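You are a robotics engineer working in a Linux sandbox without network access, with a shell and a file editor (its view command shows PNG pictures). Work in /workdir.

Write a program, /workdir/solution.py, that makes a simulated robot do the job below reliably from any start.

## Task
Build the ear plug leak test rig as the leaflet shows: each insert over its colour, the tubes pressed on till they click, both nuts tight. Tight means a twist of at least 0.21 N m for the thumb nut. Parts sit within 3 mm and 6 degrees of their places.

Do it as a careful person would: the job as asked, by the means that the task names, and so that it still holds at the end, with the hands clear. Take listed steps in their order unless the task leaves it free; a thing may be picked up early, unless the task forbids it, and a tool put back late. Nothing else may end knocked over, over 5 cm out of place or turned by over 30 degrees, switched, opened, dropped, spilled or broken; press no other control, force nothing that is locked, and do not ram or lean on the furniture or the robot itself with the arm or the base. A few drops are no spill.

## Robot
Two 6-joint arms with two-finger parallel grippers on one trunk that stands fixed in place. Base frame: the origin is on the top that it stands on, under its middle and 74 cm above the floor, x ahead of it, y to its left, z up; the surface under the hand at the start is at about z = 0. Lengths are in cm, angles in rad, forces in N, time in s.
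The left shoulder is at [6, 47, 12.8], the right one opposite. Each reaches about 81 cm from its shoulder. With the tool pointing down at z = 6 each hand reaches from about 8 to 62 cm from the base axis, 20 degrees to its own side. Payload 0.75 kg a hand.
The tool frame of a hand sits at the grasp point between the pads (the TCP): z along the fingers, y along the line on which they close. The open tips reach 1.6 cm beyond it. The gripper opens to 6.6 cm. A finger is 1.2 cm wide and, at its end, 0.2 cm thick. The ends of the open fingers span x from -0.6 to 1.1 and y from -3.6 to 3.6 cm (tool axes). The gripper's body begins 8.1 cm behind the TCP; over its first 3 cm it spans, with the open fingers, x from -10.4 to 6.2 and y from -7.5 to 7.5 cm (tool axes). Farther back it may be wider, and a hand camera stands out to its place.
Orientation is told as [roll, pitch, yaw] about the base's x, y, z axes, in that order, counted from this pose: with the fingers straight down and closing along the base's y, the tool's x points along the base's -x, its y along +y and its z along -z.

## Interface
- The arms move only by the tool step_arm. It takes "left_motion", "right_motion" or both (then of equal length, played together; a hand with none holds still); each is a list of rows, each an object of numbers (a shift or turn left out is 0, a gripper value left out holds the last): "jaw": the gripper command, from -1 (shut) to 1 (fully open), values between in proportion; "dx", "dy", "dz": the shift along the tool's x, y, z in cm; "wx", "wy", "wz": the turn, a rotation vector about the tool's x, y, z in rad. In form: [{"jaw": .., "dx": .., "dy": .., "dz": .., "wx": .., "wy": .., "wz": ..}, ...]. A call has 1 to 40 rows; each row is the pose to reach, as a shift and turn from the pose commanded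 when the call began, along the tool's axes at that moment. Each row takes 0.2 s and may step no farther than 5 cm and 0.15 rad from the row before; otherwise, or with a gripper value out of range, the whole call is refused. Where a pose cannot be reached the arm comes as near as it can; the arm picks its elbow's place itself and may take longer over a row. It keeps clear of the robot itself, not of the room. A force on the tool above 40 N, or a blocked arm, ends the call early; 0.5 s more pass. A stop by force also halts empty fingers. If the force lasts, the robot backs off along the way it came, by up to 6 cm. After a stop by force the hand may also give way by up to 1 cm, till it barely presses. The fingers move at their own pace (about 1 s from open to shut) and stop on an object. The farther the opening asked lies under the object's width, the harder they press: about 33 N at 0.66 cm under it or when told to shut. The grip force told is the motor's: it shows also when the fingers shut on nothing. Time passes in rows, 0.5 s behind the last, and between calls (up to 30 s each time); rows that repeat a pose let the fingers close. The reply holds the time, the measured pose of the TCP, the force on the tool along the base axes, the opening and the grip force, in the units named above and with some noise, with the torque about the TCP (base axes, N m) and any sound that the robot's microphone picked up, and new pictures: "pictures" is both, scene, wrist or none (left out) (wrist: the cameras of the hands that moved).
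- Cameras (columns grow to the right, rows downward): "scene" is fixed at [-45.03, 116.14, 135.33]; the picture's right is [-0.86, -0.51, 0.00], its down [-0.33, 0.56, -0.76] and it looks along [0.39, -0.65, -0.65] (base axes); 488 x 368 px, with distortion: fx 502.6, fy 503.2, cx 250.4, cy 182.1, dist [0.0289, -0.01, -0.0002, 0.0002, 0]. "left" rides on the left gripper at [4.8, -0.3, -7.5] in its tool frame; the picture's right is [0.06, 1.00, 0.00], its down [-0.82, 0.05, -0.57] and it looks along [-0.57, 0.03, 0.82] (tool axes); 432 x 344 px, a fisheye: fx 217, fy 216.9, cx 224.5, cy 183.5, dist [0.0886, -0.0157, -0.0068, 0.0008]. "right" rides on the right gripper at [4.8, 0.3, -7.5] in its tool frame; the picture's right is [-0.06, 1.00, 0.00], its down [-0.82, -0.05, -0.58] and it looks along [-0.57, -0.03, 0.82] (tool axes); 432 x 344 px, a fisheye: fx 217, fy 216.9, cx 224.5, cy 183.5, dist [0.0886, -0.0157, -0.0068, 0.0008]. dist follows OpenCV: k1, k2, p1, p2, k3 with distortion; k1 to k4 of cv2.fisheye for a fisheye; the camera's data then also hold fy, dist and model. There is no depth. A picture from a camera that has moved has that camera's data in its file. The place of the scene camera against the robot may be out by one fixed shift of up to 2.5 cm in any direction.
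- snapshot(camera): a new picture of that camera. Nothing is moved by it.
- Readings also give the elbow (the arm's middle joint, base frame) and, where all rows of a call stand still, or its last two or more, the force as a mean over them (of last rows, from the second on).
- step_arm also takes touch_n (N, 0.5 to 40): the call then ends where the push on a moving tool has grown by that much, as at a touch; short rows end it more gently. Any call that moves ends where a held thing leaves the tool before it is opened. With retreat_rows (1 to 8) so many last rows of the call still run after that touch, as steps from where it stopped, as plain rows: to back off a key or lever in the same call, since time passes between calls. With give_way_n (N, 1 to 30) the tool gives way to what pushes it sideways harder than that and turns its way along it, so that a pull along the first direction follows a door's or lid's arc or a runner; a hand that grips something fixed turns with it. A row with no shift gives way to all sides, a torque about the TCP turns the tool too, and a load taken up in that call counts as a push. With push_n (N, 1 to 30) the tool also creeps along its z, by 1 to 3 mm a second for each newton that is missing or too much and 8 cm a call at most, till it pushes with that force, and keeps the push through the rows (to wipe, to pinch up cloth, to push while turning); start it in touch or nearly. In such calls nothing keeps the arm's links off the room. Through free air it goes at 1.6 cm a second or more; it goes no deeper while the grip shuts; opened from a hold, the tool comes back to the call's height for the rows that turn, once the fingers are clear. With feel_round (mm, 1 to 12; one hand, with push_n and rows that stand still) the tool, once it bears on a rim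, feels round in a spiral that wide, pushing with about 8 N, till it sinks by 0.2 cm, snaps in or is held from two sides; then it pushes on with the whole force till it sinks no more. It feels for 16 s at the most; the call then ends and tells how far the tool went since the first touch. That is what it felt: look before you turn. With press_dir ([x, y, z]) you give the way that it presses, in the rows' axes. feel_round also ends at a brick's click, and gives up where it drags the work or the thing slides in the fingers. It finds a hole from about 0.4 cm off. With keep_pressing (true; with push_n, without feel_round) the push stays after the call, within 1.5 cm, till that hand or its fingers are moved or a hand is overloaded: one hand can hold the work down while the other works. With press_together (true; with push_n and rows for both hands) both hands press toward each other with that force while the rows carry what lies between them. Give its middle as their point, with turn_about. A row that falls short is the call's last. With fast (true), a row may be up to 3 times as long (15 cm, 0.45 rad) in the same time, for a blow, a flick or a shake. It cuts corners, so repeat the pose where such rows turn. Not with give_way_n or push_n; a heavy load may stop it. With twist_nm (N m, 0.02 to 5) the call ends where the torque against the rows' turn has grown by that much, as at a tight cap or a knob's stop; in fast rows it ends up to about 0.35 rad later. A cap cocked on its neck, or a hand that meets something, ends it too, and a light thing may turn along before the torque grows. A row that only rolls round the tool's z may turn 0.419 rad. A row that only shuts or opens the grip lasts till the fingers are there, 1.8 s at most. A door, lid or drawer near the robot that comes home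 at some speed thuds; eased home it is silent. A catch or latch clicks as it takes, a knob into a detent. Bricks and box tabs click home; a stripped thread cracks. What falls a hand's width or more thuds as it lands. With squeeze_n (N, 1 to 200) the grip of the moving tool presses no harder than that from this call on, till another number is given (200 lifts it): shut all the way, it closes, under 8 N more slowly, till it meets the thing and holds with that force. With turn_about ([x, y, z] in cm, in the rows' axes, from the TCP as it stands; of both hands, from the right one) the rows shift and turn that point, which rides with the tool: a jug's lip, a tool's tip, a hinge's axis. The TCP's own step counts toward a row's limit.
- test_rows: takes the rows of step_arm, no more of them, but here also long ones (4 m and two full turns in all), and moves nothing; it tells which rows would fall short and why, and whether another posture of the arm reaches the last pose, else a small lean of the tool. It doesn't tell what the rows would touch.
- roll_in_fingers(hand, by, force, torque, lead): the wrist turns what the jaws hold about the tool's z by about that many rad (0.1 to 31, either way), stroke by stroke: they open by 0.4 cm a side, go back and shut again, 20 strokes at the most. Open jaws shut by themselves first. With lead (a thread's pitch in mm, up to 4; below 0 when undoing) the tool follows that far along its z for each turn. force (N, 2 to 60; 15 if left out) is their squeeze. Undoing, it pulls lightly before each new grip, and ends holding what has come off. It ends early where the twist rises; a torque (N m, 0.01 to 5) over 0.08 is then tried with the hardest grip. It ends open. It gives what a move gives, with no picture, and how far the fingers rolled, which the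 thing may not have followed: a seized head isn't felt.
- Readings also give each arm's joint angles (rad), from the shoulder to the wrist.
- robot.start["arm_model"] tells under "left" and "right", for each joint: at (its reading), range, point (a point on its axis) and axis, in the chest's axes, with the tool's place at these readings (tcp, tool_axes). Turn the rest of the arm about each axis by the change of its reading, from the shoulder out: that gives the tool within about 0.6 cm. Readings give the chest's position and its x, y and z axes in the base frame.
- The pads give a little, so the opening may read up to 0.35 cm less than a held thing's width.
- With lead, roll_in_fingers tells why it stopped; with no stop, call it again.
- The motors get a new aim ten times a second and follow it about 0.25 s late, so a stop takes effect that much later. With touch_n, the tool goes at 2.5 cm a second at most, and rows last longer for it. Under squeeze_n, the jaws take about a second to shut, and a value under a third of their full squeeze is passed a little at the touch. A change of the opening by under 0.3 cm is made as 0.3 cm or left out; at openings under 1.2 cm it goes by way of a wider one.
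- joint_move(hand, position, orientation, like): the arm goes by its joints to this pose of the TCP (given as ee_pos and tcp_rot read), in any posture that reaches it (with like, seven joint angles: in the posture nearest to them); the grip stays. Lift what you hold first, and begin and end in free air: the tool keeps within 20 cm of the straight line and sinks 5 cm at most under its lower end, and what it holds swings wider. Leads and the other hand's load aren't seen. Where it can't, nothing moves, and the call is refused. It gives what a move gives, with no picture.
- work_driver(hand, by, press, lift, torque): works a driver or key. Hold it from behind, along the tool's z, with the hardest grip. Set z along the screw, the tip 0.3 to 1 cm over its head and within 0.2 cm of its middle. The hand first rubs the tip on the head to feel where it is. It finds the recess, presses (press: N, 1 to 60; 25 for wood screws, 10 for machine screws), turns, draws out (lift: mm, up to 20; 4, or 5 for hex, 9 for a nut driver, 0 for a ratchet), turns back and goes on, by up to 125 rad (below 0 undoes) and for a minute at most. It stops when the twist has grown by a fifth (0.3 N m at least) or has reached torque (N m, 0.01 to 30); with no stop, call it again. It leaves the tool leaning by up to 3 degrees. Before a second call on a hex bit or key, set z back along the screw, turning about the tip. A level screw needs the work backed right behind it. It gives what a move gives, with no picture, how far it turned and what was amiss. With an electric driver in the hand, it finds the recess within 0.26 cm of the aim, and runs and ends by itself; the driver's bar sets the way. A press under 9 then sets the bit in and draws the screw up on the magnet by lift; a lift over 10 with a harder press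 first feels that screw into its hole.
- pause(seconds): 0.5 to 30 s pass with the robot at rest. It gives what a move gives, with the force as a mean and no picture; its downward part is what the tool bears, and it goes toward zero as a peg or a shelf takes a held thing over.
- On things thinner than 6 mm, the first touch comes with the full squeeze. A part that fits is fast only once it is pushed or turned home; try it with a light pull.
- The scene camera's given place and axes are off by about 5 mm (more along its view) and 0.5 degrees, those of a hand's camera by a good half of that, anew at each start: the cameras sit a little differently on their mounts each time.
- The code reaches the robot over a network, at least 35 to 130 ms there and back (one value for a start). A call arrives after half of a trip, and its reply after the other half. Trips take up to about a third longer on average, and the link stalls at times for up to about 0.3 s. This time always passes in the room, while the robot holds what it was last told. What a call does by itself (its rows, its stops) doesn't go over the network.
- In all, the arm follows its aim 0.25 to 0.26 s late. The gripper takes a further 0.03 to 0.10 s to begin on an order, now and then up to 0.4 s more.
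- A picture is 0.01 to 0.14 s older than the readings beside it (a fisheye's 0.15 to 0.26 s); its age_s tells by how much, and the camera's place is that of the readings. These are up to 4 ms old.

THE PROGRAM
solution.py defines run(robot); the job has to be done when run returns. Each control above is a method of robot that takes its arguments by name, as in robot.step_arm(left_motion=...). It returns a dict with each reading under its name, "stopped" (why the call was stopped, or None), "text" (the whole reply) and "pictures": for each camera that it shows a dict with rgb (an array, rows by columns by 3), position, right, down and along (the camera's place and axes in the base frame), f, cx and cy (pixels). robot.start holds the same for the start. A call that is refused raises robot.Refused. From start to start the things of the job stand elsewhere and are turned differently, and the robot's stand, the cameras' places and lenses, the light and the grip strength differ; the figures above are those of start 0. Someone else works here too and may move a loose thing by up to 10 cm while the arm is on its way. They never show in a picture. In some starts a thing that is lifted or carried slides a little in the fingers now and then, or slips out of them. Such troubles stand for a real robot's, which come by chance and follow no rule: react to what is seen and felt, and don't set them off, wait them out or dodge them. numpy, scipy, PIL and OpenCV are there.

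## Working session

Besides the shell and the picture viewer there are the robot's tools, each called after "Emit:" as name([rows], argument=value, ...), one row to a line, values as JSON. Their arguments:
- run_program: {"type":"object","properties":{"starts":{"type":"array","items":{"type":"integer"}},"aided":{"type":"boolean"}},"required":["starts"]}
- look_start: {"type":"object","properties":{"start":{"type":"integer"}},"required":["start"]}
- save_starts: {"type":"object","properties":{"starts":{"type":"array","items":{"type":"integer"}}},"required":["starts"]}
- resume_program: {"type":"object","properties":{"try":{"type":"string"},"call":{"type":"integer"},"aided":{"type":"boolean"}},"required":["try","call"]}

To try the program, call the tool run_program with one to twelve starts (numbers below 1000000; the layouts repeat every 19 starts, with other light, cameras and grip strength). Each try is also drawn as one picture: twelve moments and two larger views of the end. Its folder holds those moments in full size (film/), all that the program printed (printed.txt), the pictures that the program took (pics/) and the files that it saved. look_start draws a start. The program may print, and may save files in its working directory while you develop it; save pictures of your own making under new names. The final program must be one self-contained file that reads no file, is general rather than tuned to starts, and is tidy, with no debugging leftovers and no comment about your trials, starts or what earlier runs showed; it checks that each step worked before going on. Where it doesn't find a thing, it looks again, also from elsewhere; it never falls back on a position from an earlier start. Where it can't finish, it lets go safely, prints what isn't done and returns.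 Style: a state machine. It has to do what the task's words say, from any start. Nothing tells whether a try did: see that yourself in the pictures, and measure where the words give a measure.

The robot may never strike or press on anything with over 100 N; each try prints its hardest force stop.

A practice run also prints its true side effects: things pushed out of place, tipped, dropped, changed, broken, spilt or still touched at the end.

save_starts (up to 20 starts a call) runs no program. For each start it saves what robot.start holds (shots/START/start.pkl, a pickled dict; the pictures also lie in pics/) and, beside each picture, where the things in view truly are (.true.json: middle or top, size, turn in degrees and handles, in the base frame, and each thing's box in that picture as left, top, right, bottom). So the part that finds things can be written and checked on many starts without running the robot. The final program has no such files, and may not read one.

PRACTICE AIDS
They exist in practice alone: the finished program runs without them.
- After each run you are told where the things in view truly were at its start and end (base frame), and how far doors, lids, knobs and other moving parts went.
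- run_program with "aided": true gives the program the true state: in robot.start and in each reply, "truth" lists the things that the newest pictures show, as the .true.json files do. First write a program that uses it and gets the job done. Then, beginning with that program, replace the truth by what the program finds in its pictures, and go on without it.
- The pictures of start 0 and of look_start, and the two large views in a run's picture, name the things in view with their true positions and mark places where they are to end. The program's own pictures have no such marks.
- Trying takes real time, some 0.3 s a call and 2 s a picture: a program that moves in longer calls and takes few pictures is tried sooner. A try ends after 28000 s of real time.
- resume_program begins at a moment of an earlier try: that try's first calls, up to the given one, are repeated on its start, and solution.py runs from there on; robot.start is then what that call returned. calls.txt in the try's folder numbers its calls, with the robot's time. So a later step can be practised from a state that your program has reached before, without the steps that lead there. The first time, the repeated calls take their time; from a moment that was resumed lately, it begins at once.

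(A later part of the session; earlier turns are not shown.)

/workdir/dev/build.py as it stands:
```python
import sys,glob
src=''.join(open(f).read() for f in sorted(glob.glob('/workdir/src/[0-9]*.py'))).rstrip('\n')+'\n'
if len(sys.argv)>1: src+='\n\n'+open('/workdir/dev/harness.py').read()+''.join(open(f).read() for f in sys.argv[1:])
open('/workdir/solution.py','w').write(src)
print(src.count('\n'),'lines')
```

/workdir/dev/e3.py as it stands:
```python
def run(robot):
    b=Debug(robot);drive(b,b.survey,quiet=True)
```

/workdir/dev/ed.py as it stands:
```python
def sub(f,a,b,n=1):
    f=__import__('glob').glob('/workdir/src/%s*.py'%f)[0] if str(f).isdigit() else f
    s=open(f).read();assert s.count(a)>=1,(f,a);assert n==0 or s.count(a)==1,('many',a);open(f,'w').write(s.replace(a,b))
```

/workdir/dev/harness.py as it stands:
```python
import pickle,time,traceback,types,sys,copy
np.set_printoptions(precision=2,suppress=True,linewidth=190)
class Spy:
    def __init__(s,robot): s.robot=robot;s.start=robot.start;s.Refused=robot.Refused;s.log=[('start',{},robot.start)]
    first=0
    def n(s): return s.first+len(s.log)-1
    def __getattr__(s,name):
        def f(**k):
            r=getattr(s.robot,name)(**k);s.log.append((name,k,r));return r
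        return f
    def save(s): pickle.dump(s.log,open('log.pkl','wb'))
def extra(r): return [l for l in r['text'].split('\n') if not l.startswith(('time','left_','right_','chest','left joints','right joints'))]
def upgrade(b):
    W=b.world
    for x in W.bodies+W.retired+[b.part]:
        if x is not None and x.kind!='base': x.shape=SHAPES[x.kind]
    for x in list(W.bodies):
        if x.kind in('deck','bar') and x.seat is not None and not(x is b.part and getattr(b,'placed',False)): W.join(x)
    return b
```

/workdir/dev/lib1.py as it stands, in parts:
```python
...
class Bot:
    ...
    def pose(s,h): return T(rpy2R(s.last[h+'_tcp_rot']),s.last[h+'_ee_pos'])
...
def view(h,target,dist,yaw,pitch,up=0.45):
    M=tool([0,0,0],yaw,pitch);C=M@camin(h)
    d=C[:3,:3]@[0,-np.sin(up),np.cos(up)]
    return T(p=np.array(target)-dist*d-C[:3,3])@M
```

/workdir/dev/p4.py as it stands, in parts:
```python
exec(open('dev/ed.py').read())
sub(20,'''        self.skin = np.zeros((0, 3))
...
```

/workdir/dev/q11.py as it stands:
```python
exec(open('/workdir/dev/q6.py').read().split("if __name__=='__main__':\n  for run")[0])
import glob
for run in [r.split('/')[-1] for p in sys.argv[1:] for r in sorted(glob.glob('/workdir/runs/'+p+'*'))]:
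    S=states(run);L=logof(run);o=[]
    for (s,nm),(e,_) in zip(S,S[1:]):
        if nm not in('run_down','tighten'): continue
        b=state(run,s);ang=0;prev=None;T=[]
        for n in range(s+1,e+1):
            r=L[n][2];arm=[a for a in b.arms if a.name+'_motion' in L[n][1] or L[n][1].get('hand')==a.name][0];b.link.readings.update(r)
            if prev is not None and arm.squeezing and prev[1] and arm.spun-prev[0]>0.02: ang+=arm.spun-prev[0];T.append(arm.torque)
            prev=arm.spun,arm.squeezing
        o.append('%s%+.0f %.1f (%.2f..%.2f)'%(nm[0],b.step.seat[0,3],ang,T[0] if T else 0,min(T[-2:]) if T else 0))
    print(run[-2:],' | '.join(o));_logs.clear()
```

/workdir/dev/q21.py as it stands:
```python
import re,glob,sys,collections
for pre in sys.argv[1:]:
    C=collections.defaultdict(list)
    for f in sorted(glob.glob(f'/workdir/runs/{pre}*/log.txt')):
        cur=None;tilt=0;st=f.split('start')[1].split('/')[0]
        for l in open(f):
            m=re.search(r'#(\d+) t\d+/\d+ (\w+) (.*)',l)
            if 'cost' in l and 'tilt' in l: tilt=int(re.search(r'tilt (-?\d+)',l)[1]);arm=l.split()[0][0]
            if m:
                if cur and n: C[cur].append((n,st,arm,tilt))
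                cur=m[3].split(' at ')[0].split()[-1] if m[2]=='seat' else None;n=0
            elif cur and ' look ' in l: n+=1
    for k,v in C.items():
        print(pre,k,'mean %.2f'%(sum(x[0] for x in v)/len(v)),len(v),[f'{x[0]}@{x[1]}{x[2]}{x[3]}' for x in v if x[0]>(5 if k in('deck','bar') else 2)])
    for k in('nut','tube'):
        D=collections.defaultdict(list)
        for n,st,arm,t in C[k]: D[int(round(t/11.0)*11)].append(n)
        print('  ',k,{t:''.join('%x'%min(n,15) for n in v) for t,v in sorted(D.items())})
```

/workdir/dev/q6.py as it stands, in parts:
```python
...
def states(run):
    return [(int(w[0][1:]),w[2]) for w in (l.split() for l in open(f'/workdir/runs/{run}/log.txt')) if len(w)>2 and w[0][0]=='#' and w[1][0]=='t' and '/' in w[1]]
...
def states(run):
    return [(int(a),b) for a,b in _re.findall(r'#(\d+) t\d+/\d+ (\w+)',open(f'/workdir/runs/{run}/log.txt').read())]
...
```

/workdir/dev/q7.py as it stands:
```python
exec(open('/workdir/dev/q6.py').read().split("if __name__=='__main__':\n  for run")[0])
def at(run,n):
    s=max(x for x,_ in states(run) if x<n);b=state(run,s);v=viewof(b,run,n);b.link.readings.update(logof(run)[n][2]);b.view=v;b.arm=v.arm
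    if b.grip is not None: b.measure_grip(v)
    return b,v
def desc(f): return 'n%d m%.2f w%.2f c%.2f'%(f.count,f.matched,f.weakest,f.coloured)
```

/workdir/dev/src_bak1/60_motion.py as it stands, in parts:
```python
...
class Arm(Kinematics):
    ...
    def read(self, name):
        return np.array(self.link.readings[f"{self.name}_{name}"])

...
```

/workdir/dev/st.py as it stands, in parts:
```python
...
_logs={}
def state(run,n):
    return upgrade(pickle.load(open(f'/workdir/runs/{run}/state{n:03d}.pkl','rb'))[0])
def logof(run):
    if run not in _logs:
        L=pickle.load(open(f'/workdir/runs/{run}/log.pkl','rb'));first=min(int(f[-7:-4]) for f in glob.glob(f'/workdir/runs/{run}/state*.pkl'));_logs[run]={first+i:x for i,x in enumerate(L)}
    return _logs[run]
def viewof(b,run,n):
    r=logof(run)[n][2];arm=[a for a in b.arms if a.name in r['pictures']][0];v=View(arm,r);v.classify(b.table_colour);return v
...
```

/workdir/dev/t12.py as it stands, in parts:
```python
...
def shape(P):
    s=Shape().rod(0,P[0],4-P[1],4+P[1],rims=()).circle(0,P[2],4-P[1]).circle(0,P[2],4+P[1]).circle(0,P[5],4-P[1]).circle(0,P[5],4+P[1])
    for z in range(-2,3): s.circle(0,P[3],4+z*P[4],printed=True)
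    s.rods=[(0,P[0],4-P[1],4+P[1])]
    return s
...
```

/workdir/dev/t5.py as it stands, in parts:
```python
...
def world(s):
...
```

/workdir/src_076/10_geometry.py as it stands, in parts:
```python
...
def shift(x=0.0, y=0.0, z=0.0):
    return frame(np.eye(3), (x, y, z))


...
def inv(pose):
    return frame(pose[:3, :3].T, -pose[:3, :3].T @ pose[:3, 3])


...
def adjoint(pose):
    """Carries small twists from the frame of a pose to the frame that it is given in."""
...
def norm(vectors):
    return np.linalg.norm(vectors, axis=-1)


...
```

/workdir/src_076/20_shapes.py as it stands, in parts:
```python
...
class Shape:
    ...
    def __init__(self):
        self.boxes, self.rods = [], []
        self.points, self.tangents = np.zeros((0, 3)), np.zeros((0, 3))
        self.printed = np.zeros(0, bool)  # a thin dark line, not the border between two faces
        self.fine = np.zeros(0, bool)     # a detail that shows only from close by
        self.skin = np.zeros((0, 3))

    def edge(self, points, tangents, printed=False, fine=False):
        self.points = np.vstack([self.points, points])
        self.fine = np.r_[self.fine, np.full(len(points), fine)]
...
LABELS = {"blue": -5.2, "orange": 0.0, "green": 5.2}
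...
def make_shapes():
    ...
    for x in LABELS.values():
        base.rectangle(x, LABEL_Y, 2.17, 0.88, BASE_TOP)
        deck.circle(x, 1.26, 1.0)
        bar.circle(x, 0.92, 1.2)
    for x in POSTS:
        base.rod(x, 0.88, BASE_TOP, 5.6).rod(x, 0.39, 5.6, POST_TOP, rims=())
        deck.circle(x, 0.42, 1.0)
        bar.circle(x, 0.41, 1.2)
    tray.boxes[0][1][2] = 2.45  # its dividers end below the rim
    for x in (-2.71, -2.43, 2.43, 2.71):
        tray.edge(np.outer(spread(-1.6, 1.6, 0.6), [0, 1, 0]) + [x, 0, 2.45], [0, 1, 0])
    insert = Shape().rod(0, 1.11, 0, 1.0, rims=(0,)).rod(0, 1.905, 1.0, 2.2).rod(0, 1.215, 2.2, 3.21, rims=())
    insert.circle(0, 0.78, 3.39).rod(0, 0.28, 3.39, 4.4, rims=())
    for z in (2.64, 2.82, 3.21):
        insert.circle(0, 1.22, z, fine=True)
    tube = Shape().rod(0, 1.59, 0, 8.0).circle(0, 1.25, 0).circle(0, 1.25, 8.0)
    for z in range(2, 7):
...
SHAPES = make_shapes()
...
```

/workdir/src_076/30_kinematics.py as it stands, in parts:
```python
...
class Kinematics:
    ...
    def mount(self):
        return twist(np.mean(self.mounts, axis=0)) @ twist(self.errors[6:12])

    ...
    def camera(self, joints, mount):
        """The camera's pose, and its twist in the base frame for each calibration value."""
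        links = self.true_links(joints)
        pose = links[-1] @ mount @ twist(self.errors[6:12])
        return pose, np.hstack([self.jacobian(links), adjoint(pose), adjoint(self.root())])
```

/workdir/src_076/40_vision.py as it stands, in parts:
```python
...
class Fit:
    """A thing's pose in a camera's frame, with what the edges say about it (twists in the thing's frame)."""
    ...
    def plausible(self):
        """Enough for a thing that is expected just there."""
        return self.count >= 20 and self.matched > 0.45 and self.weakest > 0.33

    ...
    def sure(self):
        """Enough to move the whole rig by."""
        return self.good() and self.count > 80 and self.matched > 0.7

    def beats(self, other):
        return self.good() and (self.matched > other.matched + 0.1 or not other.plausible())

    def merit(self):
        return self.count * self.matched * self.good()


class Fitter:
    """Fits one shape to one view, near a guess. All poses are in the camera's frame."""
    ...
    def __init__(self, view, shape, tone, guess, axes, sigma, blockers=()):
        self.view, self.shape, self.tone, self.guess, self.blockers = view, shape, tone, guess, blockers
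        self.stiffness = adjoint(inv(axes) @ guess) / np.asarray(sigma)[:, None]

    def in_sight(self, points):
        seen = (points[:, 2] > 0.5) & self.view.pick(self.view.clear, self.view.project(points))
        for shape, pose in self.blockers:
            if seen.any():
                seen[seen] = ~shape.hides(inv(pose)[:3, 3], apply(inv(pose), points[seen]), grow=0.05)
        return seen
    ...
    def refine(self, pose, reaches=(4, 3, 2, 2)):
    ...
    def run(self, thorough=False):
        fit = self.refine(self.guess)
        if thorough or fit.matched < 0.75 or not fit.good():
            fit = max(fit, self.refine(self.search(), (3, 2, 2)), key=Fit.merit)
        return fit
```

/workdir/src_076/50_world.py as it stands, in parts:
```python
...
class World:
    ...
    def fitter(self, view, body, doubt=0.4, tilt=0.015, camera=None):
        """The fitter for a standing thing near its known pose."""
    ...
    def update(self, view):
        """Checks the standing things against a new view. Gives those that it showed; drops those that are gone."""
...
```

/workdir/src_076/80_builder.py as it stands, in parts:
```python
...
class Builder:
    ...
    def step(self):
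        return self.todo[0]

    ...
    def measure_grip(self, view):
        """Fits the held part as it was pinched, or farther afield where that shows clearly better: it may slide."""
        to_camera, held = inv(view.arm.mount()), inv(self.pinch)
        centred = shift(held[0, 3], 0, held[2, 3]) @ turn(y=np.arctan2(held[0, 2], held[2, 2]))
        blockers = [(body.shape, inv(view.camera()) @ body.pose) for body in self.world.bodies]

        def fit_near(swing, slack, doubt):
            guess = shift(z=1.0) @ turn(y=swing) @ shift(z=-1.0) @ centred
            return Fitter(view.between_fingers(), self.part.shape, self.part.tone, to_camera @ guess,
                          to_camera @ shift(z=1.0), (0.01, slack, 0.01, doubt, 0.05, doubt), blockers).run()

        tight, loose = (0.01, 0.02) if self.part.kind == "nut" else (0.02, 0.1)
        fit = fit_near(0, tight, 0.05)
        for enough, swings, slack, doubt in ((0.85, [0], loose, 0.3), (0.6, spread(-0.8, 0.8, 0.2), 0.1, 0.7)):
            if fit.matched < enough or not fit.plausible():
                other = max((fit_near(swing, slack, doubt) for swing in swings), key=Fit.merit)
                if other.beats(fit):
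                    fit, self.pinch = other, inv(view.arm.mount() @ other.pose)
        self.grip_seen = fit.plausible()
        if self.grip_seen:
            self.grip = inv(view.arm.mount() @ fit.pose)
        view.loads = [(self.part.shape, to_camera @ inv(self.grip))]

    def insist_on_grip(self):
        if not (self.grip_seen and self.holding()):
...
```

```bash
cd /workdir && python dev/q11.py 076; python dev/q21.py 076
```

```text
19 r-10 34.9 (0.03..0.02) | r+10 34.9 (0.04..0.04) | t+10 3.3 (0.04..0.14) | t-10 4.2 (0.06..0.38) | t+10 0.3 (0.07..0.48)
21 r-10 34.9 (0.08..0.05) | r+10 34.9 (0.03..0.01) | t+10 3.7 (0.01..0.11) | t-10 4.0 (0.08..0.39) | t+10 0.4 (0.27..0.40)
22 r-10 34.9 (0.07..0.02) | r+10 34.9 (0.05..-0.00) | t+10 4.4 (0.04..0.12) | t-10 4.0 (0.05..0.45) | t+10 0.1 (0.54..0.54)
23 r-10 34.9 (0.09..0.03) | r+10 34.9 (0.01..0.03) | t+10 4.5 (0.05..0.11) | t-10 4.9 (0.06..0.39) | t+10 0.2 (0.15..0.50)
24 r-10 34.9 (0.06..0.03) | r+10 34.9 (0.05..0.05) | t+10 3.1 (0.06..0.12) | t-10 5.2 (0.04..0.41) | t+10 0.4 (0.34..0.40)
25 r-10 34.9 (0.05..0.02) | r+10 34.9 (0.05..-0.01) | t+10 4.2 (0.02..0.11) | t-10 5.5 (0.09..0.41) | t+10 0.4 (0.29..0.52)
26 
28 r-10 34.9 (0.05..0.01) | r+10 34.9 (-0.00..-0.04) | t+10 4.3 (0.04..0.11) | t-10 5.0 (0.05..0.41) | t+10 0.1 (0.52..0.52)
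29 r-10 34.9 (0.03..0.01) | r+10 34.9 (0.03..0.03) | t+10 2.9 (0.05..0.11) | t-10 4.1 (0.05..0.39) | t+10 1.0 (0.29..0.55)
31 r-10 34.9 (0.07..0.02) | r+10 29.9 (0.01..-0.01) | t+10 3.4 (0.06..0.11) | t-10 5.2 (0.06..0.40) | t+10 0.2 (0.06..0.43)
32 r-10 34.9 (0.02..0.04) | r+10 34.9 (0.03..0.03) | t+10 3.2 (0.04..0.11) | t-10 4.7 (0.07..0.40) | t+10 0.1 (0.49..0.49)
33 r-10 34.9 (0.05..0.02) | r+10 34.9 (0.03..0.02) | t+10 7.1 (0.07..0.12) | t-10 5.1 (0.10..0.40) | t+10 0.3 (0.05..0.40)
076 tray mean 1.00 12 []
076 deck mean 2.08 12 []
076 insert mean 1.06 34 []
076 tube mean 1.27 33 ['8@124r-58']
076 bar mean 2.45 11 []
076 nut mean 1.32 22 ['4@129r0']
   nut {0: '11111121111111411212', 22: '21'}
   tube {-55: '11121111111811111211111111111', 33: '1', 55: '111'}
```

```bash
cd /workdir && cat > /tmp/e.py <<'E'
exec(open('dev/ed.py').read())
sub(20,'''        self.skin = np.zeros((0, 3))

    def edge''','''        self.skin = np.zeros((0, 3))
        self.pitch = 0                    # of a row of like holes along its x

    def edge''')
sub(20,'''    tray.boxes[0][1][2] = 2.45''','''    tray.pitch = deck.pitch = bar.pitch = LABELS["green"]
    tray.boxes[0][1][2] = 2.45''')
sub(40,'''        self.stiffness = adjoint(inv(axes) @ guess) / np.asarray(sigma)[:, None]
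''','''        self.stiffness = adjoint(inv(axes) @ guess) / np.asarray(sigma)[:, None]

    def moved_to(self, guess):
        other = copy.copy(self)
        other.guess, other.stiffness = guess, self.stiffness @ adjoint(inv(self.guess) @ guess)
        return other
''')
sub(40,'''key=Fit.merit)
        return fit
''','''key=Fit.merit)
        if self.shape.pitch and 0.5 < fit.matched < 0.9:  # it fits nearly as well one hole farther on
            for guess in [fit.pose @ shift(x=way * self.shape.pitch) for way in (-1, 1)]:
                rival = self.moved_to(guess).refine(guess)
                fit = rival if rival.sure() and rival.matched > fit.matched + 0.1 else fit
        return fit
''')
sub(80,'''                if other.beats(fit):
                    fit, self.pinch = other, inv(view.arm.mount() @ other.pose)
        self.grip_seen = fit.plausible()
        if self.grip_seen:
            self.grip = inv(view.arm.mount() @ fit.pose)
''','''                if other.beats(fit):
                    fit, slid = other, True
        self.grip_seen = fit.plausible()
        if self.grip_seen:
            self.grip = inv(view.arm.mount() @ fit.pose)
            if slid or norm((self.grip - self.pinch)[:3, 3]) > 3:
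                self.pinch = self.grip
''')
sub(80,'''        fit = fit_near(0, tight, 0.05)
''','''        fit, slid = fit_near(0, tight, 0.05), False
''')
E
python /tmp/e.py && python dev/build.py dev/dbg.py dev/e3.py && cat dev/st.py | head -40
cat > dev/q24.py <<'E'
exec(open('/workdir/dev/q7.py').read())
import glob
_run=Fitter.run;hits=[]
def run_(s,thorough=False):
    p=s.shape.pitch;s.shape.pitch=0
    try: a=_run(s,thorough)
    finally: s.shape.pitch=p
    if not p or not .5<a.matched<.9: return a
    b=_run(s,thorough);best=max((s.moved_to(g).refine(g) for g in [a.pose@shift(x=w*p) for w in(-1,1)]),key=lambda f:f.matched*f.sure())
    hits.append((best.matched*best.sure()-a.matched,cur,[k for k in SHAPES if SHAPES[k] is s.shape],desc(a),desc(best)))
    return b
Fitter.run=run_
for d in sys.argv[1:]:
    run=d.split('/')[-1];L=logof(run);S=states(run)
    for n in range(40,len(L)):
        if not L[n][2].get('pictures'): continue
        s=max(x for x,_ in S if x<n)
        b=state(run,s)
        if b.todo and b.step.kind=='nut': break
        for x in b.world.bodies+[b.part]:
            if x is not None and x.kind!='base': x.shape=SHAPES[x.kind]
        b.world.base.shape.pitch=0
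        if not (b.grip is not None and b.part.shape.pitch) and n%3: continue
        cur=(run[-3:],n)
        v=viewof(b,run,n);b.link.readings.update(L[n][2]);b.view=v;b.arm=v.arm
        if b.grip is not None: b.measure_grip(v)
        for x in b.world.bodies:
            if x.shape.pitch and norm(x.centre-v.camera()[:3,3])<42: b.world.fitter(v,x).run()
    _logs.clear()
hits.sort(key=lambda h:-h[0]);print(len(hits))
for h in hits[:25]: print('%.2f'%h[0],*h[1:])
E
timeout 560 python dev/q24.py runs/076_start12[1-5] runs/076_start13*
```

```text
2299 lines
exec(open('/workdir/dev/replay.py').read().split("if __name__")[0])
import types
_m=types.ModuleType('<run_path>');_m.__dict__.update(globals());sys.modules['<run_path>']=_m
_logs={}
def state(run,n):
    return upgrade(pickle.load(open(f'/workdir/runs/{run}/state{n:03d}.pkl','rb'))[0])
def logof(run):
    if run not in _logs:
        L=pickle.load(open(f'/workdir/runs/{run}/log.pkl','rb'));first=min(int(f[-7:-4]) for f in glob.glob(f'/workdir/runs/{run}/state*.pkl'));_logs[run]={first+i:x for i,x in enumerate(L)}
    return _logs[run]
def viewof(b,run,n):
    r=logof(run)[n][2];arm=[a for a in b.arms if a.name in r['pictures']][0];v=View(arm,r);v.classify(b.table_colour);return v
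def draw(v,items,box=None,k=3,gamma=0.7):
    o=cv2.resize((255*(v.lens['rgb'][...,::-1]/255.)**gamma).astype(np.uint8),None,fx=k,fy=k,interpolation=cv2.INTER_CUBIC)
    for s,p in items:
        f=Fitter(v,s,'grey',p,p,np.ones(6));_,_,pr,px,nm,_=f.edges(p)
        if not len(px): continue
        off,fd=v.find_edges(px,nm,pr,2)
        for u,a,b_ in zip(px,off,fd): cv2.circle(o,tuple((((u+.5)*k-.5)*16).astype(int)),22,(0,255,255) if b_ and abs(a)<1 else (255,0,255),-1,cv2.LINE_AA,4)
    return o if box is None else o[box[1]*k:box[3]*k,box[0]*k:box[2]*k]
132
0.23 ('122', 109) ['deck'] n147 m0.59 w0.50 c0.85 n112 m0.81 w0.45 c0.84
0.09 ('121', 125) ['deck'] n115 m0.63 w0.43 c0.53 n142 m0.72 w0.49 c0.67
0.07 ('133', 243) ['bar'] n111 m0.85 w0.65 c0.98 n81 m0.91 w0.75 c0.97
0.06 ('121', 125) ['deck'] n115 m0.64 w0.50 c0.53 n142 m0.70 w0.45 c0.67
0.01 ('132', 66) ['tray'] n166 m0.73 w0.64 c0.43 n116 m0.74 w0.70 c0.40
-0.03 ('125', 342) ['tray'] n91 m0.82 w0.64 c0.01 n84 m0.80 w0.67 c0.02
-0.04 ('122', 234) ['bar'] n80 m0.80 w0.75 c0.92 n82 m0.76 w0.59 c0.92
-0.06 ('121', 66) ['bar'] n155 m0.81 w0.65 c0.84 n162 m0.75 w0.70 c0.57
-0.06 ('121', 468) ['bar'] n120 m0.81 w0.73 c0.95 n98 m0.74 w0.58 c0.92
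-0.07 ('122', 246) ['bar'] n153 m0.81 w0.75 c0.92 n134 m0.74 w0.60 c0.84
-0.10 ('121', 210) ['bar'] n134 m0.84 w0.56 c0.98 n95 m0.74 w0.71 c0.95
-0.10 ('133', 140) ['deck'] n135 m0.90 w0.75 c0.93 n108 m0.80 w0.72 c0.92
-0.11 ('121', 473) ['bar'] n119 m0.87 w0.75 c0.94 n98 m0.77 w0.58 c0.93
-0.11 ('131', 463) ['bar'] n118 m0.82 w0.75 c0.94 n93 m0.71 w0.58 c0.90
-0.11 ('131', 463) ['bar'] n118 m0.83 w0.75 c0.94 n92 m0.72 w0.61 c0.90
-0.11 ('133', 128) ['deck'] n148 m0.89 w0.75 c0.91 n108 m0.78 w0.65 c0.87
-0.12 ('124', 481) ['bar'] n122 m0.89 w0.75 c0.95 n98 m0.77 w0.63 c0.90
-0.12 ('124', 459) ['bar'] n133 m0.89 w0.75 c0.96 n98 m0.77 w0.58 c0.92
-0.12 ('131', 458) ['bar'] n116 m0.85 w0.75 c0.94 n93 m0.73 w0.63 c0.90
-0.13 ('121', 449) ['bar'] n133 m0.89 w0.75 c0.89 n98 m0.77 w0.61 c0.86
-0.14 ('131', 442) ['bar'] n129 m0.84 w0.75 c0.94 n93 m0.71 w0.61 c0.92
-0.14 ('131', 452) ['bar'] n129 m0.86 w0.75 c0.94 n93 m0.72 w0.61 c0.93
-0.14 ('133', 515) ['bar'] n115 m0.84 w0.75 c0.95 n87 m0.70 w0.58 c0.94
-0.15 ('123', 457) ['bar'] n114 m0.86 w0.75 c0.95 n91 m0.71 w0.55 c0.93
-0.15 ('131', 436) ['bar'] n129 m0.90 w0.75 c0.95 n93 m0.75 w0.61 c0.91
```

```bash
cd /workdir && cat > /tmp/e.py <<'E'
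exec(open('dev/ed.py').read())
sub(40,'''                fit = rival if rival.sure() and rival.matched > fit.matched + 0.1 else fit
''','''                if rival.matched > max(fit.matched + 0.1, 0.87) and rival.merit() > max(fit.count * fit.matched, 70):
                    fit = rival
''')
E
python /tmp/e.py && python dev/build.py dev/dbg.py dev/e3.py
sed -i 's/hits.append((best.matched\*best.sure()-a.matched,/hits.append((best.matched*best.sure()-a.matched+(b.matched!=a.matched),/' dev/q24.py
(timeout 560 python dev/q24.py runs/076_start126 runs/076_start12[89] | head -20) & (timeout 560 python dev/q24.py runs/072_start1* runs/071* | head -12); wait
```

```text
2300 lines
32
1.24 ('126', 86) ['deck'] n156 m0.71 w0.65 c0.70 n196 m0.95 w0.75 c0.86
1.24 ('126', 88) ['deck'] n156 m0.70 w0.33 c0.69 n196 m0.94 w0.75 c0.88
1.24 ('126', 85) ['deck'] n156 m0.72 w0.62 c0.69 n196 m0.95 w0.75 c0.86
1.21 ('126', 116) ['deck'] n129 m0.73 w0.50 c0.79 n168 m0.93 w0.71 c0.81
1.20 ('126', 127) ['deck'] n129 m0.71 w0.50 c0.77 n168 m0.91 w0.75 c0.80
1.17 ('126', 114) ['deck'] n129 m0.72 w0.57 c0.59 n168 m0.89 w0.62 c0.66
1.17 ('126', 138) ['deck'] n120 m0.75 w0.55 c0.81 n150 m0.92 w0.75 c0.84
1.14 ('126', 133) ['deck'] n115 m0.77 w0.61 c0.80 n157 m0.92 w0.75 c0.85
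0.09 ('126', 101) ['deck'] n141 m0.67 w0.40 c0.58 n137 m0.76 w0.41 c0.70
-0.05 ('128', 82) ['tray'] n138 m0.83 w0.71 c0.97 n108 m0.79 w0.50 c0.97
-0.15 ('128', 91) ['deck'] n144 m0.88 w0.75 c0.91 n104 m0.72 w0.62 c0.89
-0.17 ('128', 84) ['deck'] n144 m0.88 w0.75 c0.89 n104 m0.70 w0.55 c0.86
-0.57 ('129', 294) ['tray'] n14 m0.57 w0.56 c0.00 n0 m0.00 w0.00 c0.00
-0.57 ('126', 297) ['tray'] n40 m0.57 w0.60 c0.94 n50 m0.36 w0.25 c0.89
-0.65 ('128', 129) ['tray'] n46 m0.65 w0.53 c0.70 n44 m0.50 w0.40 c0.59
-0.71 ('126', 606) ['tray'] n24 m0.71 w0.62 c0.93 n40 m0.42 w0.19 c0.95
-0.75 ('129', 83) ['tray'] n69 m0.75 w0.66 c0.98 n48 m0.54 w0.57 c0.97
-0.76 ('126', 198) ['tray'] n49 m0.76 w0.38 c0.97 n69 m0.51 w0.21 c0.96
-0.80 ('126', 42) ['deck'] n41 m0.80 w0.65 c0.86 n19 m0.21 w0.30 c0.00
370
0.16 ('112', 149) ['deck'] n156 m0.65 w0.64 c0.86 n122 m0.81 w0.50 c0.86
0.14 ('120', 183) ['deck'] n124 m0.57 w0.46 c0.52 n142 m0.71 w0.53 c0.63
0.13 ('120', 120) ['deck'] n115 m0.66 w0.43 c0.61 n142 m0.79 w0.47 c0.77
0.10 ('102', 119) ['deck'] n115 m0.64 w0.43 c0.53 n142 m0.74 w0.55 c0.65
0.07 ('t96', 123) ['tray'] n138 m0.81 w0.75 c0.99 n99 m0.88 w0.75 c0.97
0.06 ('115', 111) ['tray'] n127 m0.75 w0.60 c0.98 n85 m0.81 w0.73 c0.95
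0.05 ('112', 291) ['tray'] n125 m0.74 w0.68 c0.79 n89 m0.80 w0.72 c0.83
0.05 ('112', 366) ['tray'] n122 m0.80 w0.67 c0.85 n83 m0.86 w0.71 c0.84
0.04 ('112', 48) ['tray'] n121 m0.85 w0.75 c0.90 n106 m0.90 w0.75 c0.92
0.04 ('t98', 128) ['deck'] n115 m0.70 w0.58 c0.59 n131 m0.73 w0.45 c0.56
0.04 ('109', 105) ['tray'] n147 m0.78 w0.65 c0.86 n117 m0.81 w0.50 c0.86
```

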